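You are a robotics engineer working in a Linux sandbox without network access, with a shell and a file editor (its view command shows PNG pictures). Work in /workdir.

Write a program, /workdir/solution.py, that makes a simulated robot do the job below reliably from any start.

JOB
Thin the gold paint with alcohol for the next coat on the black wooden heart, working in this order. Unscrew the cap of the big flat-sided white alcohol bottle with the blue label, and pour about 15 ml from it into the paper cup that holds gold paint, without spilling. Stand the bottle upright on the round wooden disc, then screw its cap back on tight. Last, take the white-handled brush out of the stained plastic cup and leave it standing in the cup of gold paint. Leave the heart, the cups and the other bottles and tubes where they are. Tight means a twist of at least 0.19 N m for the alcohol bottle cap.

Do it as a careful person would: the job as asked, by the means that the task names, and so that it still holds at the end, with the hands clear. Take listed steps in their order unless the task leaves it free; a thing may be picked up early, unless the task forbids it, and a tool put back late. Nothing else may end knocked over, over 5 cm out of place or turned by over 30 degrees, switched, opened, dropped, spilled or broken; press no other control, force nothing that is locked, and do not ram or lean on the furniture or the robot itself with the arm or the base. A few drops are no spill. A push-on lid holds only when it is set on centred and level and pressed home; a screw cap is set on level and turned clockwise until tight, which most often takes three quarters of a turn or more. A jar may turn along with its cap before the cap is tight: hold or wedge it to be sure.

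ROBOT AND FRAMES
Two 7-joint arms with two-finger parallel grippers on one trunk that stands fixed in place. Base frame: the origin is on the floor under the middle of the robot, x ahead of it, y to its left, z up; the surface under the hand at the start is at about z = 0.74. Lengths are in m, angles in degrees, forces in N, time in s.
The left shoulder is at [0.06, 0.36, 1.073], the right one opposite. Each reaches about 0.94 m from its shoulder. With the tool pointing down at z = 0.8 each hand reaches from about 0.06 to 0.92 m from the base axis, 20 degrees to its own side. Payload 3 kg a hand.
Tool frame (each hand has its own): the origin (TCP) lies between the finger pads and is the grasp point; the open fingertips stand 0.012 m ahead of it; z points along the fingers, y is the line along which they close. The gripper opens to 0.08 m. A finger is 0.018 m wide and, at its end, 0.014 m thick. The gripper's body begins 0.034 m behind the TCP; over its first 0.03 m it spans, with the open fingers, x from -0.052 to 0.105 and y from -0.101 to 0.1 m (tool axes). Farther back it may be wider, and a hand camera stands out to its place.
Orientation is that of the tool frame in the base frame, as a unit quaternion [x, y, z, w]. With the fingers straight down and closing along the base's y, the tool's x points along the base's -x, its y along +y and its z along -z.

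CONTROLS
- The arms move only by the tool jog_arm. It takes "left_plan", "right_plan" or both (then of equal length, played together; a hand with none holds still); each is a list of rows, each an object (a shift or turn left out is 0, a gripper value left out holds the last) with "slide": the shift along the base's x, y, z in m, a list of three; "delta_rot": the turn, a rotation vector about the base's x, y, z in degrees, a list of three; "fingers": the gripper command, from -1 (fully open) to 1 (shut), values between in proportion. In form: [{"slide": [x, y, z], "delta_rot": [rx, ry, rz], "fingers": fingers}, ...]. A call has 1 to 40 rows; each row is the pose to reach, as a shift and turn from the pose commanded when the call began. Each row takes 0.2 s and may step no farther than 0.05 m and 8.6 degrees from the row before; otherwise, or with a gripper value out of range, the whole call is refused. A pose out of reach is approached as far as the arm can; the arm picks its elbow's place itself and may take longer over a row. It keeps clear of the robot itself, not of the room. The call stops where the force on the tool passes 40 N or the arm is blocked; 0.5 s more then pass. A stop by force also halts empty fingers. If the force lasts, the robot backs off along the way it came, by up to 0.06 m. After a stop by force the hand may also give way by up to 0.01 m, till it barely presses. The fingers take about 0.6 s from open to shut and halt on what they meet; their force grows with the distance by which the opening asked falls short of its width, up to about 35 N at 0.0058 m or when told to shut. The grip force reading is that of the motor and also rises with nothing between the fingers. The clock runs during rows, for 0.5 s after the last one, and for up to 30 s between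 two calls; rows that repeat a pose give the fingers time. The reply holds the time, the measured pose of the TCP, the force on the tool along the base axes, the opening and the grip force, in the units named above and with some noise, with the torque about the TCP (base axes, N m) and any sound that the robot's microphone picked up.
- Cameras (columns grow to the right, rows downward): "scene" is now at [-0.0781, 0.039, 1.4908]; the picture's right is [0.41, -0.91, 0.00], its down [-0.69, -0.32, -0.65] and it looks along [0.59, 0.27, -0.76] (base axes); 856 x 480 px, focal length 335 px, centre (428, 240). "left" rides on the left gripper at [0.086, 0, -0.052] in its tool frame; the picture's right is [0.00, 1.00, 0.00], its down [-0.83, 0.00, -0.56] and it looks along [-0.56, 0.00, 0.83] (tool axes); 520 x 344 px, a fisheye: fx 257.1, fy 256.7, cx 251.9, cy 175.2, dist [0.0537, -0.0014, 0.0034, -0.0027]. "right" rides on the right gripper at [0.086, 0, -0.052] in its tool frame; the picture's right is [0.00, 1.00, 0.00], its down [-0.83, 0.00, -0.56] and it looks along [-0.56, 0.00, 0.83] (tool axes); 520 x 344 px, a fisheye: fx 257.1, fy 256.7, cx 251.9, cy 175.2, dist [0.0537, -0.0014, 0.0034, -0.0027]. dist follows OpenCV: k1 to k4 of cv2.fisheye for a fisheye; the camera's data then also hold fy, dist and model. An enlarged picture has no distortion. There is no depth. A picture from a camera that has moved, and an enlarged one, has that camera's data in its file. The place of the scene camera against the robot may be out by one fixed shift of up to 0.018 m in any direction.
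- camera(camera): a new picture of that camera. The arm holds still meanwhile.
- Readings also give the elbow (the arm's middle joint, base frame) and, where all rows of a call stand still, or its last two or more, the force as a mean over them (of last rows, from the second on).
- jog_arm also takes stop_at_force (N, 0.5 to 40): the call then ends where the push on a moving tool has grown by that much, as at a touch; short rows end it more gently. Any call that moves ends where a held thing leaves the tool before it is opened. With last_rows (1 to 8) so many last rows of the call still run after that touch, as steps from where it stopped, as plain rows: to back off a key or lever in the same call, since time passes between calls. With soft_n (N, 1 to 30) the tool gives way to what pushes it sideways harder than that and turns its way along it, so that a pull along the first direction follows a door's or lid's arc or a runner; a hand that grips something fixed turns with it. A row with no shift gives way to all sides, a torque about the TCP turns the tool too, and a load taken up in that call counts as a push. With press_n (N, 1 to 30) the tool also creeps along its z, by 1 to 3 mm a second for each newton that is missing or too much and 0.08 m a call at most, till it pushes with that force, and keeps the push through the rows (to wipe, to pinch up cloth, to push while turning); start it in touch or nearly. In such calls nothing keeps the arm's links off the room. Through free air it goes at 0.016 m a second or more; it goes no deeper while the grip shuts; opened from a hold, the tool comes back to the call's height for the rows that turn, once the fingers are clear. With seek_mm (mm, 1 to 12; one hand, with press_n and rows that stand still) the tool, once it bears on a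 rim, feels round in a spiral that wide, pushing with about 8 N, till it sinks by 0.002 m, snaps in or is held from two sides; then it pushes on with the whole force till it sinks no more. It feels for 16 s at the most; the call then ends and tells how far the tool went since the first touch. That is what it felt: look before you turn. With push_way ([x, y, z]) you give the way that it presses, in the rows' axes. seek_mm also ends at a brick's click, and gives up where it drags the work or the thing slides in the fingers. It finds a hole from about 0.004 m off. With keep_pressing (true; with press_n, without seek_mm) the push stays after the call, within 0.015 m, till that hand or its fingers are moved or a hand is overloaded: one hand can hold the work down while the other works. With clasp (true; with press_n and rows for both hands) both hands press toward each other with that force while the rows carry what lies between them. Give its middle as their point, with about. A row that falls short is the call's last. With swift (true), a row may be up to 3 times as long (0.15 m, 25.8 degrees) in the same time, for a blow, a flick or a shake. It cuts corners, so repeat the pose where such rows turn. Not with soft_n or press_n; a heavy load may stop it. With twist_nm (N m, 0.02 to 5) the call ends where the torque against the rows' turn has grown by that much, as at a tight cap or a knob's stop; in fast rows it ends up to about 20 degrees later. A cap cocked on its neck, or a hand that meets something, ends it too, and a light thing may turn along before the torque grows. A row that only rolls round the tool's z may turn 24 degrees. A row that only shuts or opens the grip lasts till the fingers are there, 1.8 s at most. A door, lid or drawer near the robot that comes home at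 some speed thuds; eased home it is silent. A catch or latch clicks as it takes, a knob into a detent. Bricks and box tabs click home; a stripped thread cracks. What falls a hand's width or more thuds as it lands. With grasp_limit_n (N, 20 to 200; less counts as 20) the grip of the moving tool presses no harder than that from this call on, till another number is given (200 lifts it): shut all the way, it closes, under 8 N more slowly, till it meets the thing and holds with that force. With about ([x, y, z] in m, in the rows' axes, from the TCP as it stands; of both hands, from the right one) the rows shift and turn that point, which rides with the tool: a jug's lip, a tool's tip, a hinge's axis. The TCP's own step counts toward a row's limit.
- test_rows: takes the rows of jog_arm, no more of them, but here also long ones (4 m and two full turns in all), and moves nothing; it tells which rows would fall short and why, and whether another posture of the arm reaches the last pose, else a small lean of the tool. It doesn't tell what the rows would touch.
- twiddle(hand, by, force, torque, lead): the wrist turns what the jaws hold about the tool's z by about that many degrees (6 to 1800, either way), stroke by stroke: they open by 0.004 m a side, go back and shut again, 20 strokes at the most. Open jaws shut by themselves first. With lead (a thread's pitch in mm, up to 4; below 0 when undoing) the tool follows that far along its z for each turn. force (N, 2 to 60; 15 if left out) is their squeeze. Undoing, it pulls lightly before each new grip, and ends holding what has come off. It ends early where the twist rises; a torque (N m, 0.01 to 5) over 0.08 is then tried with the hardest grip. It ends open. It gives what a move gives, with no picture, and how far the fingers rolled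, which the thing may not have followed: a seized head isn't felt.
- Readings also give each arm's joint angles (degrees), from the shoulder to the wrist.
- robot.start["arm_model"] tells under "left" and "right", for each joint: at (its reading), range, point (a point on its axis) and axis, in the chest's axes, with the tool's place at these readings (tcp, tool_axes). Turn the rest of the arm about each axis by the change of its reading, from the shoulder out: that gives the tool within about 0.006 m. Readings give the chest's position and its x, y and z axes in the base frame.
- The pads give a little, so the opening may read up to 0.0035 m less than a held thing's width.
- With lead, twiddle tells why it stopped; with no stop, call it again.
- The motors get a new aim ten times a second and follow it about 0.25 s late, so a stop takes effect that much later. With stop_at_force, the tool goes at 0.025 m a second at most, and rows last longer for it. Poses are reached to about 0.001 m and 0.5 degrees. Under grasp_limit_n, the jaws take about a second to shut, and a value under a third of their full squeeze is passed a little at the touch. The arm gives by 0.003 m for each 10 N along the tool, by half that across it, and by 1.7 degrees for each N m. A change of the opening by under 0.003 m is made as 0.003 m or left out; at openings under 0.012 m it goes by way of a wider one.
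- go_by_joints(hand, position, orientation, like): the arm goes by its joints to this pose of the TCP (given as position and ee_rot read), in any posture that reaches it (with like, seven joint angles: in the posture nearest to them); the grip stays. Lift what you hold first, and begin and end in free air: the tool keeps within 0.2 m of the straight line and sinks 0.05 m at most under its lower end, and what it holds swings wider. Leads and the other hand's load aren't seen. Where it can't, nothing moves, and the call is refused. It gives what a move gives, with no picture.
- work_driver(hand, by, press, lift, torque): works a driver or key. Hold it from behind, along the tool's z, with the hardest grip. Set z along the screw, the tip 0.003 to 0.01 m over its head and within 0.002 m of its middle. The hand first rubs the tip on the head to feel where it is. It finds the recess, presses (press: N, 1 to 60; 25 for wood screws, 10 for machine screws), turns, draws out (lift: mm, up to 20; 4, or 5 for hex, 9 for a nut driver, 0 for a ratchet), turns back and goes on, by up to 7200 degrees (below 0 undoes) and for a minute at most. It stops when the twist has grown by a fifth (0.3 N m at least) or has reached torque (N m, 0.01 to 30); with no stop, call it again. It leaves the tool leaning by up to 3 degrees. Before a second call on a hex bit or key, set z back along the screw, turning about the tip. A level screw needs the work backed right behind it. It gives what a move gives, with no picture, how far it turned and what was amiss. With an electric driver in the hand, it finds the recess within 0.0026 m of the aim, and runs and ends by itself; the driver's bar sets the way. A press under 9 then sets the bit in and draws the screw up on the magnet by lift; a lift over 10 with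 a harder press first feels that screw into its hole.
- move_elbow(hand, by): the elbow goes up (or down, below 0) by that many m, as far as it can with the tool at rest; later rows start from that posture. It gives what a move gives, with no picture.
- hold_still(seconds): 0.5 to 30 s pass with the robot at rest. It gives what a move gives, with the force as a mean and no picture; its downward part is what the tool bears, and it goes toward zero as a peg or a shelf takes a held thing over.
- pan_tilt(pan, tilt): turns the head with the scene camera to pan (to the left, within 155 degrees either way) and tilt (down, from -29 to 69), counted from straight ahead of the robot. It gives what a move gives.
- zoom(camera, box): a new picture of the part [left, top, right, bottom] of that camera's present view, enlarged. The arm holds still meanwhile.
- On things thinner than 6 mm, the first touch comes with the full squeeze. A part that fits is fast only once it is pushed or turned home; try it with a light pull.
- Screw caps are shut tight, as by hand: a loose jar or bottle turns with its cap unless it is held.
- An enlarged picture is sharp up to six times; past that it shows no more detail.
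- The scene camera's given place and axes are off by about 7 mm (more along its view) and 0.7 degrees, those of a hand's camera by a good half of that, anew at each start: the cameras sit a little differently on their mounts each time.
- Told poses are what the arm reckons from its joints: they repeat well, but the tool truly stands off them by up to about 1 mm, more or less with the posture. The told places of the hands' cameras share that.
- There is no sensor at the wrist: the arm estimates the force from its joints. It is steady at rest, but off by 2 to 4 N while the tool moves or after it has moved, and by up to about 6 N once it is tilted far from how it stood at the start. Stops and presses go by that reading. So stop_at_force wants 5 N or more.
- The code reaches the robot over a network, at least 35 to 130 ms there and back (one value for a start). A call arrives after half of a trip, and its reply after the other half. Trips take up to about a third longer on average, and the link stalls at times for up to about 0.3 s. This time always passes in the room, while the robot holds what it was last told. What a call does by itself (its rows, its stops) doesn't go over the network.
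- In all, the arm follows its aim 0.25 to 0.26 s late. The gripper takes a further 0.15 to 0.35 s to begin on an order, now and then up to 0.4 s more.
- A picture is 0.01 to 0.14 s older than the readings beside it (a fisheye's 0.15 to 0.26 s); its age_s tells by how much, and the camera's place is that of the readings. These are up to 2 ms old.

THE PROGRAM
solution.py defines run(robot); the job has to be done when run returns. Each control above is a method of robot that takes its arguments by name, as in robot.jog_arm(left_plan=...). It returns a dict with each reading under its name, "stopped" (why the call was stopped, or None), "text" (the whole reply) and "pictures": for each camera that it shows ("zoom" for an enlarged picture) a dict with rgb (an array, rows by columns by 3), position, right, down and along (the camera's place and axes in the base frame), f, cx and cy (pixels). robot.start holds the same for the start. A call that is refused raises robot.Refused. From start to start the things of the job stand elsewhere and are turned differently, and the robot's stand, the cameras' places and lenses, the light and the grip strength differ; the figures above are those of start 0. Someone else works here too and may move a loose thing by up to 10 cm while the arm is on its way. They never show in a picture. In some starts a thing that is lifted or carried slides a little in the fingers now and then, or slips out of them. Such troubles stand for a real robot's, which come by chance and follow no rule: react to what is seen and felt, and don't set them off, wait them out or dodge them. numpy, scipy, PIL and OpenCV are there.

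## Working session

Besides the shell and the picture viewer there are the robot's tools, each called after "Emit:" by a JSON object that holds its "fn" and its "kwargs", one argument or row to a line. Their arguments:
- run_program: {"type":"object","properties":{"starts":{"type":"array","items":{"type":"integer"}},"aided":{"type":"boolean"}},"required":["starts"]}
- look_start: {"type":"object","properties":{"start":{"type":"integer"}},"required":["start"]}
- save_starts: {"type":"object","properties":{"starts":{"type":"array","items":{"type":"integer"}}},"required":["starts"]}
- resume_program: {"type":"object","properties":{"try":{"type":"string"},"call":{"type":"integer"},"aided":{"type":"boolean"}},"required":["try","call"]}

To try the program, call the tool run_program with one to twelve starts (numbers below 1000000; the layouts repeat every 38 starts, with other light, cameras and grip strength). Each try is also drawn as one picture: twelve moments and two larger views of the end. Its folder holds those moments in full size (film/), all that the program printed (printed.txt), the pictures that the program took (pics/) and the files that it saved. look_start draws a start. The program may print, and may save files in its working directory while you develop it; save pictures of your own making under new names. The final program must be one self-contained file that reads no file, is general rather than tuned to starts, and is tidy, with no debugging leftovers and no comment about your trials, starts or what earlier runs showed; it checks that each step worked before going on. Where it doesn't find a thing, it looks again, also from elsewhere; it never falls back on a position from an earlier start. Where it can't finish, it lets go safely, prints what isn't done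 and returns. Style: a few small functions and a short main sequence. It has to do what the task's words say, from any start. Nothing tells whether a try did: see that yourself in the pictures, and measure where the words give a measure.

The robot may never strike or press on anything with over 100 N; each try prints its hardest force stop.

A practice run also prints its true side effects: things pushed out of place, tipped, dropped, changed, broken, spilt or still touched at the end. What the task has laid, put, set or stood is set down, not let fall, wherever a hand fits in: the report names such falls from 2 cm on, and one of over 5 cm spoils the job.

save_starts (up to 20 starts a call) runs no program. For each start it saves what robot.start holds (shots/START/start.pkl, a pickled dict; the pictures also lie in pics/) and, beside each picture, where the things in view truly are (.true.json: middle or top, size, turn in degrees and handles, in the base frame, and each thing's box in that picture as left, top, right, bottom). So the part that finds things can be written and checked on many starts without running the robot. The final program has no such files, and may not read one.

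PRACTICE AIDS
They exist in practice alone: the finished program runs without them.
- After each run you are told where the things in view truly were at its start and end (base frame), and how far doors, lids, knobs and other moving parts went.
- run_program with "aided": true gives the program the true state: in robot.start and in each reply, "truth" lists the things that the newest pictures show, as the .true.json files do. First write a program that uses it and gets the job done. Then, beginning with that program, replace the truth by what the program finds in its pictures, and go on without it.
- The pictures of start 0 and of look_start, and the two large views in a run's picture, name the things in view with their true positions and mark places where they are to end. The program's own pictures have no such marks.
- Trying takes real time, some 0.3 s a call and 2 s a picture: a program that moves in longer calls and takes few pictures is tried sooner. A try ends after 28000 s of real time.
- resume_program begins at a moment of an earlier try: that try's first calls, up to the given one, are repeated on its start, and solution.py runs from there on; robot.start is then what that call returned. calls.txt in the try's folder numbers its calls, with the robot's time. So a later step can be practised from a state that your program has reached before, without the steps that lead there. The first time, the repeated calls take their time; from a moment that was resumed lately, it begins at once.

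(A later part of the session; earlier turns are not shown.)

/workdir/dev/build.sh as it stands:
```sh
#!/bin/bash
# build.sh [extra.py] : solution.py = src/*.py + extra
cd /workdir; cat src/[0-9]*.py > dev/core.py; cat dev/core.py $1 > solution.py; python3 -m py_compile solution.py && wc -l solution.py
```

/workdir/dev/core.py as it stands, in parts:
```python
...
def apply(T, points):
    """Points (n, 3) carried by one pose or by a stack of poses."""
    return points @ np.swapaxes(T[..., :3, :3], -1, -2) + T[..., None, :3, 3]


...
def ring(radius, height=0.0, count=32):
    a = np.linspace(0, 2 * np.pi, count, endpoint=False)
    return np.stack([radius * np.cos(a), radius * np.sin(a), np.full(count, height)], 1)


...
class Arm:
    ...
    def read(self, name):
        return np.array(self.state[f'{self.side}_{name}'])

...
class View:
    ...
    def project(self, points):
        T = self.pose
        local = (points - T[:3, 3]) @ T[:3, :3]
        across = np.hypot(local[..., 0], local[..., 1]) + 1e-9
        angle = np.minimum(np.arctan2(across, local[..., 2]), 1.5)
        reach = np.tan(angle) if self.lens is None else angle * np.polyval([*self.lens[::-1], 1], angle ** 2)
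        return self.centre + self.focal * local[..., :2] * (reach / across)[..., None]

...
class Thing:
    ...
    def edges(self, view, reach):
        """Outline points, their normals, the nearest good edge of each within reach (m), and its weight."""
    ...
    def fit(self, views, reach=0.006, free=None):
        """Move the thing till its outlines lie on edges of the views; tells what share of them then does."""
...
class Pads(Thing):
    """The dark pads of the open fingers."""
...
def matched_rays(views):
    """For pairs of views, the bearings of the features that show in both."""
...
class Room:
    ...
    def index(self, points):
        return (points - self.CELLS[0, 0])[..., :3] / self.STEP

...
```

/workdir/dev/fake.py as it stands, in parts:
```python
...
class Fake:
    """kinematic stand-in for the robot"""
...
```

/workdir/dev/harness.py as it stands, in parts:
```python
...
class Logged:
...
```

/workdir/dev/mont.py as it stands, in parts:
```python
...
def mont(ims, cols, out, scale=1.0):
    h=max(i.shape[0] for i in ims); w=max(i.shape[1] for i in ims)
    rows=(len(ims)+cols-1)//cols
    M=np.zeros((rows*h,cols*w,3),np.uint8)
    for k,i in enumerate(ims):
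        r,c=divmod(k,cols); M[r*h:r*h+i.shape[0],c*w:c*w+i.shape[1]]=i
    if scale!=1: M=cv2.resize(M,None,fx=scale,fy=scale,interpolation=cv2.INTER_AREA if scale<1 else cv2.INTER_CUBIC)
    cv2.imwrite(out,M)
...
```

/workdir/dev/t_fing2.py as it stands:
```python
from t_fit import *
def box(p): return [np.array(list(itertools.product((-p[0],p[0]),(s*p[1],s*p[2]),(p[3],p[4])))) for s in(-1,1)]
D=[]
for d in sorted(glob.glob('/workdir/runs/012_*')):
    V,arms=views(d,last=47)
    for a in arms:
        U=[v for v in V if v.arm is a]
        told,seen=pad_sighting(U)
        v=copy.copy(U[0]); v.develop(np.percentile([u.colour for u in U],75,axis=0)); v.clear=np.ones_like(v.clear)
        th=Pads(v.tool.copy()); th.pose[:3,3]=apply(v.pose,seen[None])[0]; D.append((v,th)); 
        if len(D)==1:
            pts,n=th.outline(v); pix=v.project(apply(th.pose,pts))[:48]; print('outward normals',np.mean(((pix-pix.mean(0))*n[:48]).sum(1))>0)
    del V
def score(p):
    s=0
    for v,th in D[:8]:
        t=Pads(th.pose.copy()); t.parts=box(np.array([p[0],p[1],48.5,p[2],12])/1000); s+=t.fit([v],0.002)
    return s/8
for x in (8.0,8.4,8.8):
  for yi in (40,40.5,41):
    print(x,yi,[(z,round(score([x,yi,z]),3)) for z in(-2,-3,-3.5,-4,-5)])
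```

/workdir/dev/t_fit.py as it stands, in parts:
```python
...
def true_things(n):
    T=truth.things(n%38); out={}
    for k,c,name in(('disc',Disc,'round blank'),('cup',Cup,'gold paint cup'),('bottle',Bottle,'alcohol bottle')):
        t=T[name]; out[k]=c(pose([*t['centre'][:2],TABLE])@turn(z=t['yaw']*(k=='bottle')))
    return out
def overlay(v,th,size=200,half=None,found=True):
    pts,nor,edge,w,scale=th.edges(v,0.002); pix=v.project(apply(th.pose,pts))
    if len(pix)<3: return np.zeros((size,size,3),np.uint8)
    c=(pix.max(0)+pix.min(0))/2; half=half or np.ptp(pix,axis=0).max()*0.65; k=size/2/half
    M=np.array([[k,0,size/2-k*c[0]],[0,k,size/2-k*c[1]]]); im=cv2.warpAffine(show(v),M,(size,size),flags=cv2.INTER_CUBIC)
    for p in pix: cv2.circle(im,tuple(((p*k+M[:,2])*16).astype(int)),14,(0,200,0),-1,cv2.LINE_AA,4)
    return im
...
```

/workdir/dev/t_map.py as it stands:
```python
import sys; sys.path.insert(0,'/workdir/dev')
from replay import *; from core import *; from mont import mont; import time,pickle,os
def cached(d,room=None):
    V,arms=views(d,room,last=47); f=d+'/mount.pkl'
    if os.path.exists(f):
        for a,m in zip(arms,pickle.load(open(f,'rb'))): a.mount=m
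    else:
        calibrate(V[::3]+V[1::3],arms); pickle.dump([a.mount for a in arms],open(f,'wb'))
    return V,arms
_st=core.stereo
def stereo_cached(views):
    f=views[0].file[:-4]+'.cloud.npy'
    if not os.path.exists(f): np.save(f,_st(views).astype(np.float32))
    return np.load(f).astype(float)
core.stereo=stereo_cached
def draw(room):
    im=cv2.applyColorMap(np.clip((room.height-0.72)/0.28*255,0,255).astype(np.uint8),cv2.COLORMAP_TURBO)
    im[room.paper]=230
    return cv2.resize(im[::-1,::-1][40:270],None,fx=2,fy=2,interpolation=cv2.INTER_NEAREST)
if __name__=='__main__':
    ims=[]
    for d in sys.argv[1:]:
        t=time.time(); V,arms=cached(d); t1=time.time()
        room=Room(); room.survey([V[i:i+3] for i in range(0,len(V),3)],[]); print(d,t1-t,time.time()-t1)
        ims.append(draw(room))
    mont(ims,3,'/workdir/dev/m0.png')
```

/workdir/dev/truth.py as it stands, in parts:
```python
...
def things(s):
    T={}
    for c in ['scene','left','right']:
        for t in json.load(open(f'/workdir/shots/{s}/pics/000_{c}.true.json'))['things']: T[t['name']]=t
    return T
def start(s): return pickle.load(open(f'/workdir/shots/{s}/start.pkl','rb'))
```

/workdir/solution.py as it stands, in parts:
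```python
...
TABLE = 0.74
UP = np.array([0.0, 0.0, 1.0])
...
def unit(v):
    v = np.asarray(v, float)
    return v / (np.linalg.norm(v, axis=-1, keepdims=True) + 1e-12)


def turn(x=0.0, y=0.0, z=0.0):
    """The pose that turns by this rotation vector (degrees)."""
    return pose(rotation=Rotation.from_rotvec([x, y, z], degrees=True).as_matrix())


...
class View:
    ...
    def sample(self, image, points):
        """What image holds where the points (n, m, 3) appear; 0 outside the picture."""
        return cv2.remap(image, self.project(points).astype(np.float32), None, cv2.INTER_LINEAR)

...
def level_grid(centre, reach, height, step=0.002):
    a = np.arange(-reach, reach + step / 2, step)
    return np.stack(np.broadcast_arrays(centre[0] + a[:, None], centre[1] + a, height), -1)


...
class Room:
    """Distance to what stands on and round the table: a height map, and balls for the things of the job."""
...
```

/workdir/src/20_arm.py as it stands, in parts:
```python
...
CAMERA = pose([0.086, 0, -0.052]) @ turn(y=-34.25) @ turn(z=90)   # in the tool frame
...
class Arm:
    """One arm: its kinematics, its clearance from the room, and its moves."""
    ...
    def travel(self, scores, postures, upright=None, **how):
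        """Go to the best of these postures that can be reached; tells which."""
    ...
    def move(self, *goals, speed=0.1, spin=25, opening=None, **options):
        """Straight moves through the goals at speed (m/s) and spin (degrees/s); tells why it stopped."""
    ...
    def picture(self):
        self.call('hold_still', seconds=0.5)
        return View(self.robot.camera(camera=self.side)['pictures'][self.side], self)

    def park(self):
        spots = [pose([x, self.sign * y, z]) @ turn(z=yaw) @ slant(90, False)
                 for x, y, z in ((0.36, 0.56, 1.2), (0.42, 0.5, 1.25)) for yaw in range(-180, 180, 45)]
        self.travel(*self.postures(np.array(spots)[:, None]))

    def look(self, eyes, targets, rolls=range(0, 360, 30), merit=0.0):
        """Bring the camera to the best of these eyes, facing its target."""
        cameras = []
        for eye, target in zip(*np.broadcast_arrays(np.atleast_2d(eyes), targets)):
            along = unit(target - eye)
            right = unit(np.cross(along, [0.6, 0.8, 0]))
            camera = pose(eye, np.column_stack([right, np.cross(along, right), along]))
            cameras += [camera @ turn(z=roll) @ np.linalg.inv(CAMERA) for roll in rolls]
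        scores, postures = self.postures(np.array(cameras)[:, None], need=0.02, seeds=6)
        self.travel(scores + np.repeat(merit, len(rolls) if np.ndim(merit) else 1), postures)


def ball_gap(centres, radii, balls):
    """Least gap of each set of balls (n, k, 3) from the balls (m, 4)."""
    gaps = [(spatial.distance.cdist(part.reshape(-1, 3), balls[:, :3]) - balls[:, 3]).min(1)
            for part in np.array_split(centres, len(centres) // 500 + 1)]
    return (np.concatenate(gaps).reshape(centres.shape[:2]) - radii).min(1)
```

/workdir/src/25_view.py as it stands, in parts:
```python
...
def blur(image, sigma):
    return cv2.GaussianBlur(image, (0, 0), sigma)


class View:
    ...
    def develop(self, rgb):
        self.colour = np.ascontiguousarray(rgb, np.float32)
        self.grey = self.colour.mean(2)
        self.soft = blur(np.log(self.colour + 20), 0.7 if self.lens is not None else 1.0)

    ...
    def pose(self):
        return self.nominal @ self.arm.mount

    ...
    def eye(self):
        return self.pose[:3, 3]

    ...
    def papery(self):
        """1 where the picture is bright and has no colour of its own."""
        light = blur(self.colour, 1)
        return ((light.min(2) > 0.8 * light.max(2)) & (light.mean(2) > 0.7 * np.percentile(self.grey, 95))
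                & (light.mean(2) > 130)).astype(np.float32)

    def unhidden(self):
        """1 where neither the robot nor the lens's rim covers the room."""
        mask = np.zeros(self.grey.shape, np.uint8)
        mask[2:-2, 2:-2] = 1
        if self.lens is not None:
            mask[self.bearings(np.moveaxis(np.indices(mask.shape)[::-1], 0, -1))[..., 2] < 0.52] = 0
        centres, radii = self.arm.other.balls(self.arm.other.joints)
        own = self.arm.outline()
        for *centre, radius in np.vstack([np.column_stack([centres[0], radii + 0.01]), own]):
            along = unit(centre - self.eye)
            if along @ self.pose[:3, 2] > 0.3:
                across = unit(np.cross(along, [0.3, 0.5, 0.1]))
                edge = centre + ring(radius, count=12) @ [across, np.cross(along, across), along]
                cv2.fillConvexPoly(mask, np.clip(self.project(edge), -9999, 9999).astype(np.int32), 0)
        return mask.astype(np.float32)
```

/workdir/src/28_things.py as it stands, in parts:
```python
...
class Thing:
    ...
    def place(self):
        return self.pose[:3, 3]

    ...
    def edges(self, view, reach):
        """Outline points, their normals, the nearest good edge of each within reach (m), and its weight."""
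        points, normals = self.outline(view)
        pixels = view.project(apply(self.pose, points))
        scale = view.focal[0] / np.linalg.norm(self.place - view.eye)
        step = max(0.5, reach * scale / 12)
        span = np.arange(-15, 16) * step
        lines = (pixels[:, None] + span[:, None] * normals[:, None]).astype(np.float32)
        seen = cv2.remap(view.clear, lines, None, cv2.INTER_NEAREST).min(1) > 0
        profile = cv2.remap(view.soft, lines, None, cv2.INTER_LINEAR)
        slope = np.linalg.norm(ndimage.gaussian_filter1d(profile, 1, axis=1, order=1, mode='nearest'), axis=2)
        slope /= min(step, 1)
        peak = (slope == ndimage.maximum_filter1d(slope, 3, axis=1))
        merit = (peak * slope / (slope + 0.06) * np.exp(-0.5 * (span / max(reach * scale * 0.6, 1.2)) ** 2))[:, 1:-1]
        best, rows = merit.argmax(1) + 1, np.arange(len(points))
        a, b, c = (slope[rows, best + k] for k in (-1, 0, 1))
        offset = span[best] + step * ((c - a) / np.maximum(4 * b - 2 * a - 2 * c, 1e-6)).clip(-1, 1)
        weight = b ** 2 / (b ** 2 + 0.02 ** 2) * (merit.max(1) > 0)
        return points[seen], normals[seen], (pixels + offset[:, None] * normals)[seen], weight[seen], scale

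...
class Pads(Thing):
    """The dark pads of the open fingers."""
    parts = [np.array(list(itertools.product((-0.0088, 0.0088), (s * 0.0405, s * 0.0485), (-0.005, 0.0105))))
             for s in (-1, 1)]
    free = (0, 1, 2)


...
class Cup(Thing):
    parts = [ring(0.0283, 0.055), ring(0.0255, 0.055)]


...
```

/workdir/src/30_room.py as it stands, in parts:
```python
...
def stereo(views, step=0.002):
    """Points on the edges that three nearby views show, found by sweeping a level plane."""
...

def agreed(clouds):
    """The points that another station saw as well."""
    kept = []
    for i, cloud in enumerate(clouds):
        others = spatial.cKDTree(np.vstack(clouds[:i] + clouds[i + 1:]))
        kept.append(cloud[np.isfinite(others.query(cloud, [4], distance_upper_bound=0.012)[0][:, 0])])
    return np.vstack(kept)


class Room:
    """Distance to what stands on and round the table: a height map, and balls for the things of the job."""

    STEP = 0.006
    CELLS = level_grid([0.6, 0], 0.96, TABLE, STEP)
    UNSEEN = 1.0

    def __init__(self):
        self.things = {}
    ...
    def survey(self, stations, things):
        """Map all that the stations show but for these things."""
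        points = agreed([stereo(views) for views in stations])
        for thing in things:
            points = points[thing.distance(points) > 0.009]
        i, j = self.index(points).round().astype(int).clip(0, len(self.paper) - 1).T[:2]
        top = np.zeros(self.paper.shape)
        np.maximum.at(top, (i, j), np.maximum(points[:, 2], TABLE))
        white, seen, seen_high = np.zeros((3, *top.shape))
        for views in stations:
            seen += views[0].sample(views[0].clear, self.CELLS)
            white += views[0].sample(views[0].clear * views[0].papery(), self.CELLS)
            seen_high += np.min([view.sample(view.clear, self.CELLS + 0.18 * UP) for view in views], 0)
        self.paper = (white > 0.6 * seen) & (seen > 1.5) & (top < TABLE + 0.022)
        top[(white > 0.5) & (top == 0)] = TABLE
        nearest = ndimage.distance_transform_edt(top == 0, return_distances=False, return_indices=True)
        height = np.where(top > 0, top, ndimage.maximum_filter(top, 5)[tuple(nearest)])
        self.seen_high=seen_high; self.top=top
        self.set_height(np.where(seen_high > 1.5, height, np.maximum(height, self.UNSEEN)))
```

```bash
cd /workdir/dev && python3 - <<'E'
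s=open('t_fing2.py').read(); s=s[:s.index('def score')]+'''
p=np.array([8.6,40.2,48.5,-3.5,12.])
def full(q): return np.array([q[0],q[1],48.5,q[2],12])/1000
q=p[[0,1,3]]
for it in range(5):
    E=[]
    for v,th in D:
        th.parts=box(full(q)); th.fit([v],0.003 if it==0 else 0.002); pts,n,e,w,sc=th.edges(v,0.002)
        f=full(q); u=np.column_stack([pts[:,0]/f[0],(np.abs(pts[:,1])-f[1])/(f[2]-f[1]),(pts[:,2]-f[3])/(f[4]-f[3]),np.sign(pts[:,1])])
        E.append((u,n,e,w))
    def res(x):
        f=full(x[:3]); o=[]
        for k,((v,th),(u,n,e,w)) in enumerate(zip(D,E)):
            P=np.column_stack([u[:,0]*f[0],u[:,3]*(f[1]+u[:,1]*(f[2]-f[1])),f[3]+u[:,2]*(f[4]-f[3])])+x[3+3*k:6+3*k]/1000
            o.append(((v.project(apply(th.pose,P))-e)*n).sum(1)*w)
        return np.concatenate(o)
    r=optimize.least_squares(res,np.append(q,np.zeros(3*len(D))),loss='cauchy',f_scale=0.5,max_nfev=10); q=r.x[:3]; print(q,np.median(np.abs(r.fun)))
S=np.array([(np.linalg.inv(v.tool)@th.pose)[:3,3] for v,th in D])*1000; print(S.mean(0),S.std(0))
ims=[]
for v,th in D[:16]:
    for k in(0,1):
        t=Pads(th.pose); t.parts=[th.parts[k]]; ims.append(overlay(v,t,150))
mont(ims,8,'m0.png')
'''
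open('t_fing2.py','w').write(s)
E
python3 t_fing2.py
```

```text
outward normals True
[ 9.0593 39.9691 -2.1314] 0.35766704217480205
[ 9.149  40.059  -2.0494] 0.3302006572777981
[ 9.1941 40.1049 -2.0071] 0.31704409117799465
[ 9.2097 40.1217 -1.9911] 0.310768888902905
[ 9.2235 40.1353 -1.9777] 0.31235372062866806
[ 0.522   0.1864 -2.3639] [3.2918 2.5302 4.7236]
```

View /workdir/dev/m0.png

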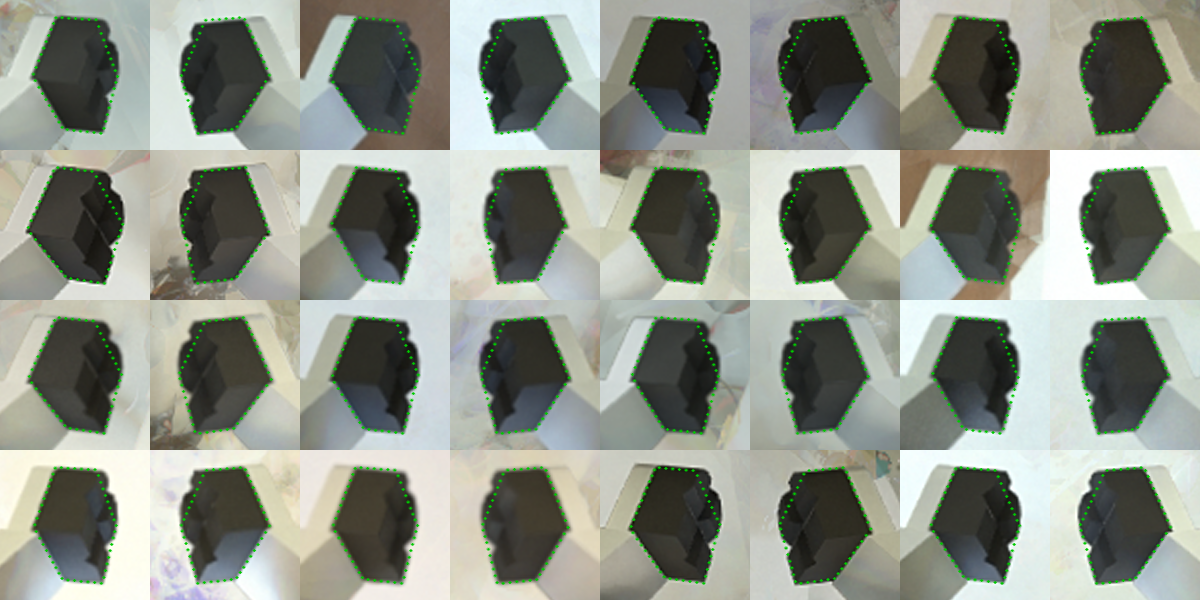

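```bash
cd /workdir/dev && python3 - <<'E'
s=open('t_fing2.py').read(); s=s[:s.index('p=np.array([8.6')]+'''
def box(q): return [np.array([(x*a,s*y,z) for x in(-1,1) for a,y,z in((q[0],40,12),(q[0],q[1],12),(q[4],q[2],q[3]),(q[4],40,q[3]))])/1000 for s in(-1,1)]
q=np.array([8.8,47.5,48.5,-4.5,8.8])
for it in range(7):
    E=[]
    for v,th in D:
        th.parts=box(q); th.fit([v],0.003 if it==0 else 0.002); pts,n,e,w,sc=th.edges(v,0.002)
        # barycentric weights on the vertices
        B=np.vstack(th.parts); W=np.array([optimize.nnls(np.vstack([B.T*100,np.ones(16)])+0,np.append(p*100,1))[0]*1 if 0 else np.where(np.sign(B[:,1])==np.sign(p[1]),1,0)*optimize.nnls(np.vstack([B.T*100,np.ones(16)])*np.where(np.sign(B[:,1])==np.sign(p[1]),1,0),np.append(p*100,1))[0] for p in pts])
        E.append((W,n,e,w))
    def res(x):
        B=np.vstack(box(x[:5])); o=[]
        for k,((v,th),(W,n,e,w)) in enumerate(zip(D,E)):
            o.append(((v.project(apply(th.pose,W@B+x[5+3*k:8+3*k]/1000))-e)*n).sum(1)*w)
        return np.concatenate(o+[(x[:5]-q)*0.5])
    r=optimize.least_squares(res,np.append(q,np.zeros(3*len(D))),loss='cauchy',f_scale=0.5,max_nfev=10); q=r.x[:5]; print(q,np.median(np.abs(r.fun)))
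for v,th in D: th.parts=box(q); th.fit([v],0.002)
S=np.array([(np.linalg.inv(v.tool)@th.pose)[:3,3] for v,th in D])*1000; print(S.mean(0),S.std(0))
ims=[]
for v,th in D[:8]:
    for k in(0,1):
        t=Pads(th.pose); t.parts=[th.parts[k]]; ims.append(overlay(v,t,180))
mont(ims,8,'m0.png')
'''
open('t_fing2.py','w').write(s)
E
python3 t_fing2.py
```

```text
outward normals True
[ 6.4758 50.5586 48.7343 -4.2633  9.392 ] 0.35969857146554507
[ 6.5372 50.5206 48.7908 -4.1875  9.3319] 0.308717364455734
[ 6.5395 50.5168 48.7971 -4.1876  9.3352] 0.3087560852965378
[ 6.5427 50.5174 48.7986 -4.187   9.3334] 0.30810954812619645
[ 6.5407 50.5193 48.7989 -4.188   9.3345] 0.30771691266533485
[ 6.5452 50.5167 48.7983 -4.1847  9.3336] 0.30642883214811384
[ 6.5292 50.527  48.7959 -4.1957  9.3355] 0.30580540843853127
[-0.034   0.1864  0.1862] [3.3311 2.5684 4.7609]
```

View /workdir/dev/m0.png

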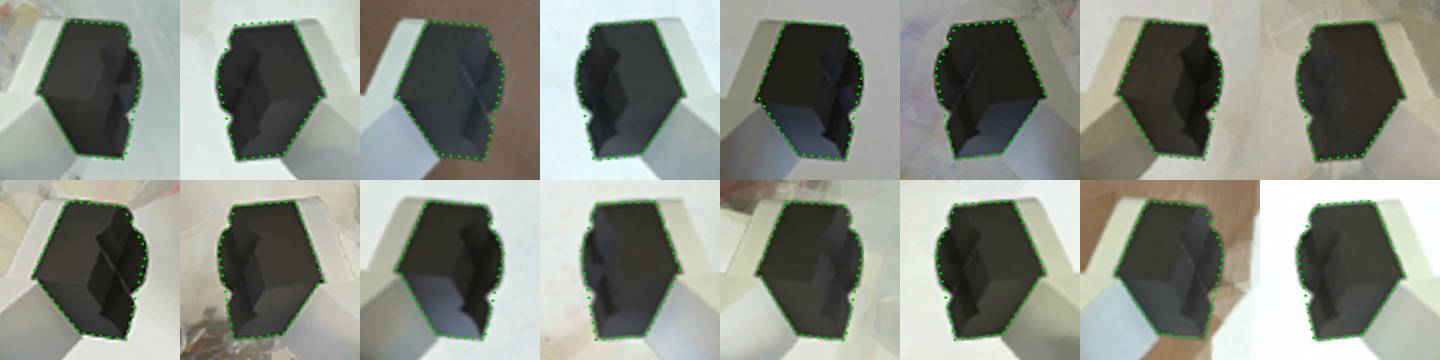

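```bash
cd /workdir && python3 - <<'E'
p='/workdir/src/28_things.py'; s=open(p).read()
a=s.index("    parts = [np.array(list(itertools.product((-0.0088"); b=s.index("    free = (0, 1, 2)")
s=s[:a]+'''    CORNERS = np.array([(6.5, 40, 12), (6.5, 50.5, 12), (9.3, 48.8, -4.2), (9.3, 40, -4.2)]) / 1000
    parts = [np.vstack([CORNERS, CORNERS * [-1, 1, 1]])]
    parts += [parts[0] * [1, -1, 1]]
'''+s[b:]
s=s.replace("        slope /= min(step, 1)\n","        slope /= min(step, 1) * (profile.mean((1, 2))[:, None] + 20)\n")
s=s.replace("parts = [ring(0.0283, 0.055), ring(0.0255, 0.055)]","parts = [ring(0.0255, 0.055)]")
open(p,'w').write(s)
p='/workdir/src/25_view.py'; s=open(p).read()
s=s.replace("blur(np.log(self.colour + 20), 0.7","blur(self.colour, 0.7")
open(p,'w').write(s)
E
dev/build.sh; rm runs/*/mount.pkl runs/*/pics/*.cloud.npy; cd dev; sed -i 's/calibrate(V\[::3\]+V\[1::3\],arms)/calibrate(V[::3],arms)/' t_map.py; cat > t_cal.py <<'E'
from t_fit import *
for d in sys.argv[1:]:
    V,arms=cached(d); n=int(d.split('start')[-1])
    pairs=matched_rays(V[::3])
    for a in arms:
        H=[]
        for u,v,ra,rb in pairs:
            if u.arm is a and v.arm is a and len(ra):
                p,q=ra@u.pose[:3,:3].T,rb@v.pose[:3,:3].T; b=v.eye-u.eye; c=np.cross(p,q); n2=(c*c).sum(1)
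                t=(np.cross(b,q)*c).sum(1)/n2; ok=(np.abs(c@b)/np.sqrt(n2)<0.0015)&(n2>0.1)
                H+=list((u.eye+p*t[:,None])[ok,2])
        H=np.array(H)*1000; h=np.arange(725,755,0.25); dens=np.exp(-0.5*((H[:,None]-h)/1.2)**2).sum(0)
        print(d[-7:],a.side[0],'mount',np.round(a.mount[:3,3]*1000,1),'table',h[dens.argmax()],int(dens.max()),end=' ')
        for k,th in true_things(n).items():
            p0=th.place.copy(); U=[v for v in V if v.arm is a and np.linalg.norm(v.eye[:2]-p0[:2])<0.35]
            if len(U)>5: s=th.fit(U,0.004,free=list(th.free)+[2]); print(k,round(float(s),2),np.round((th.place-p0)*1000,1),end=' ')
        print()
E
export OMP_NUM_THREADS=1; (python3 t_cal.py ../runs/012_start{38,41,43,46,47,51} > /tmp/a.txt &  python3 t_cal.py ../runs/012_start{55,61,64,69,74,75} >/tmp/b.txt; wait); cat /tmp/a.txt /tmp/b.txt
```

```text
662 solution.py
start38 l mount [-3.6  0.2 -1.3] table 741.0 55 disc 0.84 [0.7 3.9 1.2] cup 0.94 [0.9 2.1 2.1] bottle 0.74 [2.1 1.6 1.7] 
start38 r mount [0.3 0.2 3. ] table 739.75 21 disc 0.8 [ 0.4  2.3 -5.6] 
start41 l mount [-1.6 -4.5  4.4] table 739.5 189 
start41 r mount [-0.3 -1.3 -3.7] table 739.75 38 disc 0.87 [ 1.1 -0.7 -2.3] cup 0.94 [ 0.9 -0.   1. ] bottle 0.68 [-0.1 -0.3  1. ] 
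start43 l mount [ 5.6 -4.7  7.4] table 739.25 19 disc 0.73 [-0.  -0.5 -3.8] cup 0.97 [-0.1  1.3  0.4] bottle 0.73 [ 0.2  2.2 -0.5] 
start43 r mount [  5.4   1.5 -10.4] table 740.25 87 disc 0.85 [ 0.3 -0.1 -1.8] cup 0.98 [ 0.2 -0.5  1. ] 
start46 l mount [-2.9  1.7  1.9] table 740.5 14 disc 0.8 [-0.8  2.4 -1.4] cup 0.99 [-1.   0.7  0.7] bottle 0.67 [-1.8  1.3  0.7] 
start46 r mount [ 0.9 -0.5  1.2] table 740.25 27 disc 0.83 [-2.  -0.5 -1.9] cup 0.98 [-1.3 -0.4 -2.1] 
start47 l mount [-1.2  0.  13.6] table 741.75 9 disc 0.69 [-0.7  1.8 -5.2] cup 0.99 [-1.   2.6 -0.3] 
start47 r mount [-1.7 -1.4 -3.2] table 740.25 237 disc 0.86 [ 0.3  0.1 -1.4] cup 0.91 [0.  0.5 0.2] 
start51 l mount [ 2.1 -0.9 -3.4] table 741.5 12 cup 0.96 [ 2.8  0.4 -0.6] bottle 0.69 [4.1 1.7 0.8] 
start51 r mount [-0.4  3.  -4.1] table 740.0 126 disc 0.82 [ 0.5 -0.  -2.2] 
start55 l mount [-3.2  0.3 -6.5] table 740.0 146 
start55 r mount [-1.6 -1.5 -9.3] table 739.0 48 disc 0.74 [ 0.4 -0.1 -1.5] cup 0.95 [0.6 0.3 1. ] bottle 0.62 [-0.2 -0.1  0.8] 
start61 l mount [-0.1  0.6  6.2] table 739.0 26 disc 0.88 [-0.3 -0.1 -0.5] cup 1.0 [-0.4 -1.4  0.9] bottle 0.77 [-0.3 -1.3 -0.4] 
start61 r mount [-0.8  1.7  5.2] table 740.5 210 bottle 0.63 [-0.3  0.2 -0.2] 
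start64 l mount [1.3 1.4 7.2] table 740.75 178 
start64 r mount [-0.1  0.1 -3.5] table 739.0 59 disc 0.78 [-0.1 -0.3 -4.4] cup 0.98 [ 0.1 -0.7  1. ] bottle 0.7 [-0.1 -1.  -0.5] 
start69 l mount [0.3 0.3 0.1] table 739.0 9 disc 0.76 [ 0.8 -1.7 -1.7] cup 0.97 [ 1.2 -2.8 -0.7] bottle 0.63 [ 0.7 -2.6  0.4] 
start69 r mount [1.8 1.6 2. ] table 740.0 215 
start74 l mount [-4.   1.3 -1.2] table 740.5 189 
start74 r mount [ 3.   1.8 -3.9] table 738.25 20 disc 0.76 [-1.1 -0.7 -3.5] cup 0.96 [-0.6  0.4 -0.4] bottle 0.61 [-0.9  0.2  0.3] 
start75 l mount [-0.8  0.5  2.3] table 740.75 153 
start75 r mount [-2.3  0.7 -4.6] table 737.75 116 disc 0.87 [ 0.6  0.1 -1.8] cup 0.92 [0.9 0.7 0.6] bottle 0.71 [ 0.4  0.6 -0.5] 
```

```bash
cd /workdir && python3 - <<'E'
p='/workdir/src/20_arm.py'; s=open(p).read()
a=s.index("    def look(self"); b=s.index("def ball_gap")
s=s[:a].rstrip()+'''


def aimed(eyes, targets, rolls=range(0, 360, 30)):
    """Tool poses that put the hand camera at each eye, facing its target, in each of the rolls."""
    eyes, targets = np.broadcast_arrays(np.atleast_2d(eyes), targets)
    along = unit(targets - eyes)
    right = unit(np.cross(along, [0.6, 0.8, 0]))
    cameras = np.array([pose(*p) for p in zip(eyes, np.stack([right, np.cross(along, right), along], 2))])
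    tools = np.array([turn(z=roll) @ turn(x=-10) @ np.linalg.inv(CAMERA) for roll in rolls])
    return (cameras[:, None] @ tools).reshape(-1, 4, 4)


'''+s[b:]
open(p,'w').write(s)
E
cat > src/35_survey.py <<'E'


# ---------------------------------------------------------------- finding the things

def station(arm):
    """Three pictures from places a little apart."""
    home, views = arm.pose, [arm.picture()]
    for shift in ([-0.05, 0, 0], [0, 0.05 * arm.sign * np.sign(0.36 - arm.sign * home[1, 3]), 0]):
        arm.move(pose(shift) @ home, speed=0.25)
        views.append(arm.picture())
    return views


def tour(arm, count=8):
    """Stations that between them show all that this arm reaches, each part several times."""
    cells = level_grid([0.6, arm.sign * 0.3], 0.44, TABLE + 0.17, 0.04).reshape(-1, 3)
    cells = cells[np.linalg.norm(cells - arm.points[0], axis=1) < 1.04]
    eyes = np.array([(x, arm.sign * y, 1.24) for x in (0.28, 0.46, 0.64, 0.8) for y in (0.1, 0.32, 0.54)])
    leans = np.vstack([np.zeros(3), ring(0.2, count=6)]) - 0.5 * UP
    tools = aimed(np.repeat(eyes, len(leans), 0), (eyes[:, None] + leans).reshape(-1, 3), range(0, 360, 45))
    scores, postures = arm.postures(tools[:, None], need=0.02, seeds=4)
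    probe = arm.picture()
    shown = probe.sample(cv2.erode(probe.clear, np.ones((41, 41))), apply(probe.tool @ np.linalg.inv(tools), cells))
    shown *= np.linalg.norm(cells - (tools @ CAMERA)[:, None, :3, 3], axis=2) < 0.5
    wanted, stations = np.ones(len(cells)), []
    for _ in range(count):
        gain = shown @ wanted
        i = arm.travel(0.15 * scores + gain / gain[np.isfinite(scores)].max(), postures)
        stations.append(station(arm))
        wanted *= 1 - 0.7 * shown[i]
        scores[np.abs(tools - tools[i]).max((1, 2)) < 0.4] -= 2
    return stations
E
cat > dev/x_survey.py <<'E'

def run(robot):
    import sys,time; sys.path.insert(0,'/workdir/dev'); from harness import Logged
    robot=Logged(robot); state=dict(robot.start); room=Room()
    L,R=[Arm(robot,state,s,room) for s in('left','right')]; L.other,R.other=R,L
    S=[]
    for arm in (R,L):
        arm.other.park()
        S+=tour(arm)
    return S
E
cat >> dev/fake.py <<'E'
def _cam(s,camera):
    p=dict(s.start['pictures'][camera]); T=s.arms[camera].pose@core.CAMERA
    p.update(position=T[:3,3],right=T[:3,0],down=T[:3,1],along=T[:3,2]); return {'pictures':{camera:p}}
Fake.camera=_cam
Fake.hold_still=lambda s,seconds: dict(s.st,stopped=None)
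E
dev/build.sh dev/x_survey.py; cd /tmp; python3 - <<'E'
import sys; sys.path.insert(0,'/workdir'); sys.path.insert(0,'/workdir/dev')
import solution, fake, numpy as np, cv2,time; from solution import *; from mont import mont
np.set_printoptions(precision=2,suppress=True)
ims=[]
for n in (0,13):
    t=time.time(); f=fake.Fake(n); S=solution.run(f); print(f.n,f.st['clock'],time.time()-t)
    for s in S: print(s[0].arm.side,s[0].eye,s[0].pose[:3,2],s[0].pose[:3,0].round(1))
    c=sum(np.min([v.sample(v.clear,Room.CELLS+0.18*UP) for v in s],0) for s in S)
    im=cv2.applyColorMap((np.clip(c,0,6)*42).astype(np.uint8),cv2.COLORMAP_TURBO)
    for m in range(38):
        import truth; b=truth.things(m)['alcohol bottle']['centre']; i=((np.array(b)-Room.CELLS[0,0])/Room.STEP).astype(int); cv2.circle(im,(i[1],i[0]),2,(255,255,255),-1)
    ims.append(cv2.resize(im[::-1,::-1][40:270],None,fx=2,fy=2))
mont(ims,2,'/workdir/dev/m0.png')
E
```

```text
703 solution.py
84 105.00000000000006 4.3425657749176025
right [ 0.46 -0.32  1.24] [ 0.14 -0.1  -0.98] [0.6 0.8 0. ]
right [ 0.8  -0.32  1.24] [-0.17 -0.02 -0.98] [ 0.1 -1.   0. ]
right [ 0.46 -0.1   1.24] [-0.31  0.41 -0.85] [-0.6 -0.8 -0.1]
right [ 0.46 -0.54  1.24] [-0.1  -0.14 -0.98] [ 0.8 -0.6 -0. ]
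right [ 0.8  -0.1   1.24] [ 0.08  0.19 -0.98] [ 0.8 -0.6 -0. ]
right [ 0.8  -0.54  1.24] [-0.02  0.17 -0.98] [-1.  -0.1  0. ]
right [ 0.28 -0.32  1.24] [ 0.17  0.02 -0.98] [-0.1  1.   0. ]
right [ 0.64 -0.32  1.24] [ 0.28  0.44 -0.85] [-0.8  0.6  0. ]
left [0.46 0.32 1.24] [ 0.14 -0.1  -0.98] [0.6 0.8 0. ]
left [0.8  0.32 1.24] [-0.17 -0.02 -0.98] [ 0.1 -1.  -0. ]
left [0.46 0.1  1.24] [-0.1  -0.14 -0.98] [ 0.8 -0.6 -0. ]
left [0.46 0.54 1.24] [-0.02  0.17 -0.98] [-1.  -0.1  0. ]
left [0.8  0.54 1.24] [ 0.08  0.19 -0.98] [ 0.8 -0.6 -0. ]
left [0.64 0.1  1.24] [ 0.17 -0.15 -0.97] [-1.  -0.1 -0.1]
left [0.46 0.54 1.24] [ 0.1   0.14 -0.98] [-0.8  0.6 -0. ]
left [0.28 0.1  1.24] [ 0.17  0.02 -0.98] [-0.1  1.  -0. ]
76 93.00000000000004 4.073248386383057
right [ 0.46 -0.32  1.24] [ 0.14 -0.1  -0.98] [0.6 0.8 0. ]
right [ 0.8  -0.32  1.24] [-0.17 -0.02 -0.98] [ 0.1 -1.   0. ]
right [ 0.46 -0.1   1.24] [-0.31  0.41 -0.85] [-0.6 -0.8 -0.1]
right [ 0.46 -0.54  1.24] [-0.1  -0.14 -0.98] [ 0.8 -0.6 -0. ]
right [ 0.8  -0.1   1.24] [ 0.08  0.19 -0.98] [ 0.8 -0.6 -0. ]
right [ 0.8  -0.54  1.24] [-0.02  0.17 -0.98] [-1.  -0.1  0. ]
right [ 0.28 -0.32  1.24] [ 0.17  0.02 -0.98] [-0.1  1.   0. ]
right [ 0.64 -0.32  1.24] [ 0.28  0.44 -0.85] [-0.8  0.6  0. ]
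left [0.46 0.32 1.24] [ 0.14 -0.1  -0.98] [0.6 0.8 0. ]
left [0.8  0.32 1.24] [-0.17 -0.02 -0.98] [ 0.1 -1.   0. ]
left [0.46 0.1  1.24] [-0.1  -0.14 -0.98] [ 0.8 -0.6 -0. ]
left [0.46 0.54 1.24] [-0.02  0.17 -0.98] [-1.  -0.1  0. ]
left [0.8  0.54 1.24] [ 0.08  0.19 -0.98] [ 0.8 -0.6 -0. ]
left [0.64 0.1  1.24] [ 0.17 -0.15 -0.97] [-1.  -0.1 -0.1]
left [0.46 0.54 1.24] [ 0.1   0.14 -0.98] [-0.8  0.6 -0. ]
left [0.28 0.1  1.24] [ 0.17  0.02 -0.98] [-0.1  1.  -0. ]
```

View /workdir/dev/m0.png

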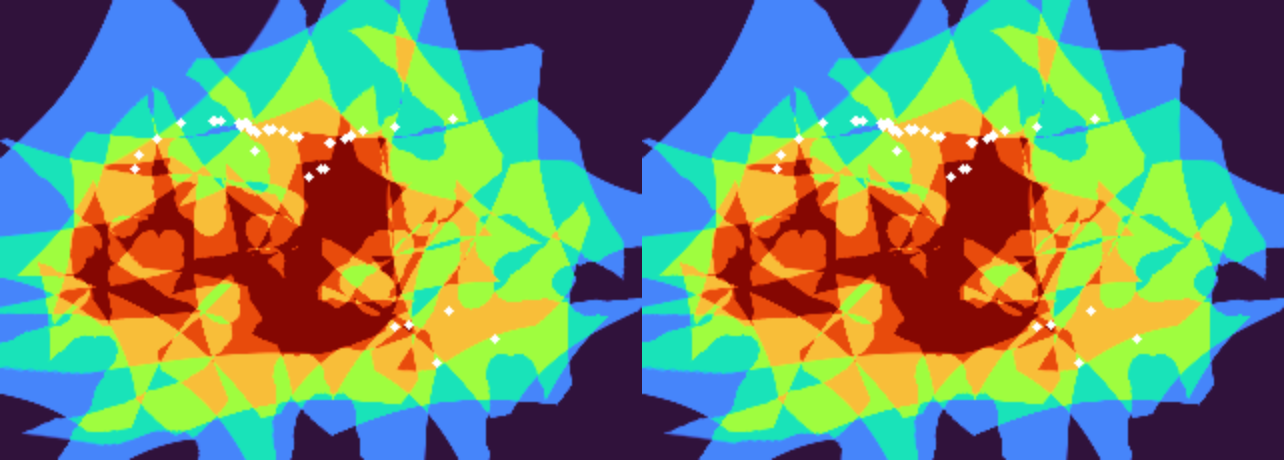

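```bash
cd /workdir && python3 - <<'E'
p='/workdir/src/30_room.py'; s=open(p).read()
a=s.index("def agreed"); b=s.index("class Room")
s=s[:a]+'''def sights(stations, points):
    """How many of the stations have each point (n, m, 3) in all their views."""
    return sum(np.min([view.sample(view.clear, points) for view in views], 0) for views in stations)


def agreed(stations):
    """The stereo points that another station found as well, or that no other one could see."""
    clouds, kept = [stereo(views) for views in stations], []
    for i, cloud in enumerate(clouds):
        others = spatial.cKDTree(np.vstack(clouds[:i] + clouds[i + 1:]))
        shared = np.isfinite(others.query(cloud, [4], distance_upper_bound=0.012)[0][:, 0])
        rest = stations[:i] + stations[i + 1:]
        alone = np.concatenate([sights(rest, part[None])[0] for part in np.array_split(cloud, 9)]) < 0.5
        kept.append(cloud[shared | alone])
    return np.vstack(kept)


'''+s[b:]
s=s.replace("points = agreed([stereo(views) for views in stations])","points = agreed(stations)")
s=s.replace("white, seen, seen_high = np.zeros((3, *top.shape))","white, seen = np.zeros((2, *top.shape))")
s=s.replace("            seen_high += np.min([view.sample(view.clear, self.CELLS + 0.18 * UP) for view in views], 0)\n","")
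s=s.replace("        self.seen_high=seen_high; self.top=top\n","")
s=s.replace("np.where(seen_high > 1.5, height,","np.where(sights(stations, self.CELLS + 0.18 * UP) > 0.5, height,")
open(p,'w').write(s)
p='/workdir/src/25_view.py'; s=open(p).read()
s=s.replace('''    def unhidden(self):''','''    def balanced(self):
        """The picture's colours as shares of the paper's white."""
        paper = self.colour[self.papery() * self.clear > 0]
        return self.soft / (np.median(paper, 0) if len(paper) > 500 else np.float32(200))

    def unhidden(self):''')
open(p,'w').write(s)
p='/workdir/src/35_survey.py'; s=open(p).read()
s=s.replace("level_grid([0.6, arm.sign * 0.3], 0.44,","level_grid([0.64, arm.sign * 0.3], 0.44,").replace("< 1.04]","< 1.08]").replace("count=8","count=9")
s+='''

def circles(views, radius, height, centre, reach, step=0.002):
    """Where level circles of this radius show at this height: places, strengths and the colours within."""
    grid = level_grid(centre, reach, height, step)
    total = np.zeros((*grid.shape[:2], 6), np.float32)
    for view in views:
        weight = cv2.erode(view.sample(view.clear, grid), np.ones((5, 5)))
        weight *= (np.linalg.norm(grid - view.eye, axis=2) < 1.45 * (view.eye[2] - height)) / (view.eye[2] - height)
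        flat = view.sample(view.balanced(), grid)
        gx, gy = (cv2.Sobel(np.log(flat + 0.1), cv2.CV_32F, *d, scale=1 / 8) for d in ((0, 1), (1, 0)))
        power = (gx * gx + gy * gy).sum(2) + 0.015 ** 2
        slopes = [(gx * gx - gy * gy).sum(2) / power, (2 * gx * gy).sum(2) / power]
        total += weight[..., None] * np.dstack([np.ones_like(power), *slopes, flat])
    x, y, _ = np.moveaxis(level_grid([0, 0], round(radius / step + 3) * step, 0, step), 2, 0)
    rim, angle = np.exp(-0.5 * ((np.hypot(x, y) - radius) / step * 1.5) ** 2), 2 * np.arctan2(y, x)
    seen, a, b = (cv2.filter2D(total[..., i], -1, k * rim / rim.sum())
                  for i, k in enumerate((1, np.cos(angle), np.sin(angle))))
    strength = (a + b) / (np.maximum(seen, 0) + 3)
    within = cv2.filter2D(total, -1, 1.0 * (np.hypot(x, y) < 0.7 * radius))
    peaks = (strength == ndimage.maximum_filter(strength, 9)) & (strength > 0.15)
    order = np.argsort(-strength[peaks])
    return grid[peaks][order], strength[peaks][order], (within[peaks][:, 3:] / within[peaks][:, :1])[order]
'''
open(p,'w').write(s)
E
dev/build.sh; cd dev; cat > t_det.py <<'E'
from t_fit import *
for d in sys.argv[1:]:
    V,arms=cached(d); n=int(d.split('start')[-1]); T=true_things(n); br=truth.things(n%38)['art brush']; print(d)
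    for k,r,h in(('disc',0.05,0.746),('cup',0.0255,0.795),('bottle',0.0142,0.908)):
        t=time.time(); P,S,C=circles(V[::3]+V[1::3],r,h,[0.62,0],0.66)
        print(' ',k,round(time.time()-t,1),' | '.join(('*' if np.linalg.norm(p[:2]-T[k].place[:2])<0.008 else 'B' if k=='cup' and np.linalg.norm(p[:2]-br['centre'][:2])<0.035 else '')+f'{s:.2f} {c[0]:.2f},{c[1]:.2f},{c[2]:.2f}' for p,s,c in list(zip(P,S,C))[:(6 if k=='cup' else 3)]))
E
export OMP_NUM_THREADS=1; (python3 t_det.py ../runs/012_start{38,41,43,46,47,51} > /tmp/a.txt &  python3 t_det.py ../runs/012_start{55,61,64,69,74,75} >/tmp/b.txt; wait); cat /tmp/a.txt /tmp/b.txt
```

```text
727 solution.py
../runs/012_start38
  disc 5.8 *0.78 1.01,0.91,0.75 | 0.40 0.63,0.66,0.70 | 0.35 0.32,0.54,0.42
  cup 5.9 *0.84 0.47,0.32,0.17 | 0.77 0.37,0.11,0.13 | 0.74 0.29,0.29,0.29 | B0.47 0.67,0.63,0.64 | 0.39 0.20,0.17,0.16 | 0.38 0.13,0.13,0.13
  bottle 5.5 *0.65 1.05,1.02,1.01 | 0.31 0.36,0.34,0.31 | 0.27 0.57,0.56,0.51
../runs/012_start41
  disc 4.6 *0.76 1.04,0.94,0.75 | 0.49 0.23,0.56,0.96 | 0.39 0.24,0.43,0.28
  cup 4.7 0.79 0.41,0.40,0.40 | 0.77 0.23,0.23,0.22 | 0.76 0.36,0.08,0.09 | *0.72 0.46,0.30,0.14 | 0.71 0.37,0.36,0.35 | B0.45 0.59,0.55,0.57
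  bottle 4.6 *0.63 1.03,1.00,0.97 | 0.38 0.66,0.55,0.38 | 0.34 0.59,0.49,0.35
../runs/012_start43
  disc 4.9 *0.78 1.00,0.88,0.70 | 0.35 0.80,0.80,0.83 | 0.35 0.85,0.85,0.87
  cup 5.0 *0.79 0.47,0.31,0.16 | 0.75 0.27,0.26,0.26 | 0.74 0.33,0.08,0.10 | B0.50 0.62,0.57,0.58 | 0.35 0.12,0.12,0.10 | 0.34 0.20,0.12,0.12
  bottle 5.2 *0.62 1.23,1.19,1.17 | 0.30 0.85,0.84,0.82 | 0.30 0.13,0.06,0.04
../runs/012_start46
  disc 4.8 *0.77 0.96,0.88,0.68 | 0.36 0.38,0.56,0.37 | 0.36 0.89,0.91,0.91
  cup 4.7 *0.85 0.48,0.33,0.14 | 0.77 0.39,0.12,0.13 | 0.76 0.30,0.30,0.29 | B0.46 0.67,0.63,0.63 | 0.38 0.23,0.19,0.17 | 0.36 0.14,0.15,0.14
  bottle 4.6 *0.51 1.09,1.08,1.10 | 0.34 0.44,0.43,0.41 | 0.27 0.74,0.73,0.64
../runs/012_start47
  disc 5.4 *0.75 0.97,0.85,0.67 | 0.42 0.23,0.58,1.00 | 0.40 0.23,0.58,0.99
  cup 5.0 *0.84 0.45,0.30,0.13 | 0.74 0.34,0.33,0.31 | 0.72 0.41,0.18,0.19 | 0.70 0.39,0.38,0.35 | 0.49 0.38,0.36,0.32 | B0.47 0.64,0.60,0.59
  bottle 4.9 *0.62 1.18,1.14,1.12 | 0.42 0.84,0.51,0.14 | 0.30 0.12,0.05,0.03
../runs/012_start51
  disc 4.9 *0.78 1.00,0.88,0.71 | 0.35 0.88,0.88,0.89 | 0.35 0.82,0.83,0.85
  cup 5.5 *0.84 0.42,0.29,0.16 | 0.72 0.30,0.08,0.09 | 0.70 0.23,0.23,0.23 | B0.47 0.61,0.57,0.58 | 0.33 0.76,0.76,0.75 | 0.32 0.23,0.18,0.17
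  bottle 4.8 *0.64 1.26,1.21,1.20 | 0.33 1.06,1.01,0.94 | 0.32 0.47,0.46,0.44
../runs/012_start55
  disc 5.8 *0.72 1.02,0.92,0.73 | 0.50 0.29,0.66,1.06 | 0.44 0.33,0.53,0.36
  cup 5.5 *0.84 0.46,0.31,0.15 | 0.78 0.49,0.49,0.49 | 0.77 0.35,0.09,0.11 | 0.77 0.32,0.32,0.31 | 0.77 0.45,0.44,0.42 | B0.50 0.59,0.54,0.55
  bottle 5.5 *0.67 0.98,0.95,0.91 | 0.30 0.51,0.49,0.46 | 0.28 0.05,0.02,0.02
../runs/012_start61
  disc 4.6 *0.79 0.99,0.88,0.70 | 0.42 0.79,0.63,0.46 | 0.41 0.24,0.59,1.00
  cup 4.7 *0.75 0.50,0.32,0.13 | 0.73 0.35,0.35,0.33 | 0.72 0.33,0.08,0.10 | 0.65 0.41,0.39,0.36 | B0.46 0.58,0.52,0.51 | 0.35 0.20,0.17,0.15
  bottle 4.7 *0.69 1.09,1.06,1.05 | 0.34 0.84,0.51,0.15 | 0.33 0.81,0.80,0.75
../runs/012_start64
  disc 4.5 *0.76 1.02,0.92,0.74 | 0.49 0.28,0.64,1.08 | 0.42 0.29,0.49,0.33
  cup 4.6 *0.81 0.43,0.29,0.14 | 0.80 0.42,0.41,0.41 | 0.76 0.23,0.23,0.22 | 0.76 0.33,0.08,0.08 | 0.71 0.40,0.39,0.37 | B0.45 0.56,0.52,0.52
  bottle 4.9 *0.68 1.04,1.01,1.00 | 0.33 0.19,0.19,0.17 | 0.29 0.29,0.29,0.29
../runs/012_start69
  disc 4.7 *0.78 0.99,0.86,0.68 | 0.43 0.22,0.56,0.96 | 0.38 0.30,0.47,0.31
  cup 4.7 *0.83 0.41,0.25,0.08 | 0.75 0.40,0.16,0.17 | 0.74 0.32,0.31,0.29 | 0.67 0.36,0.34,0.32 | B0.49 0.59,0.53,0.51 | 0.42 0.37,0.35,0.32
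  bottle 4.6 *0.61 1.12,1.07,1.01 | 0.41 0.80,0.49,0.14 | 0.32 0.37,0.35,0.32
../runs/012_start74
  disc 5.6 *0.65 1.00,0.91,0.73 | 0.49 0.26,0.60,1.00 | 0.39 0.29,0.48,0.32
  cup 5.0 0.79 0.27,0.27,0.26 | *0.76 0.51,0.34,0.18 | 0.76 0.39,0.10,0.10 | 0.76 0.38,0.37,0.37 | 0.63 0.46,0.45,0.43 | B0.46 0.62,0.59,0.59
  bottle 4.8 *0.55 1.01,1.00,1.00 | 0.32 0.34,0.25,0.14 | 0.28 0.85,0.84,0.81
../runs/012_start75
  disc 4.5 *0.71 1.01,0.91,0.74 | 0.52 0.26,0.62,1.02 | 0.43 0.28,0.49,0.33
  cup 4.9 0.79 0.22,0.23,0.22 | *0.79 0.52,0.40,0.29 | 0.77 0.41,0.40,0.41 | 0.73 0.36,0.09,0.10 | 0.61 0.47,0.46,0.45 | B0.44 0.57,0.54,0.54
  bottle 5.0 *0.62 1.07,1.05,1.05 | 0.33 0.31,0.31,0.27 | 0.30 0.30,0.32,0.31
```

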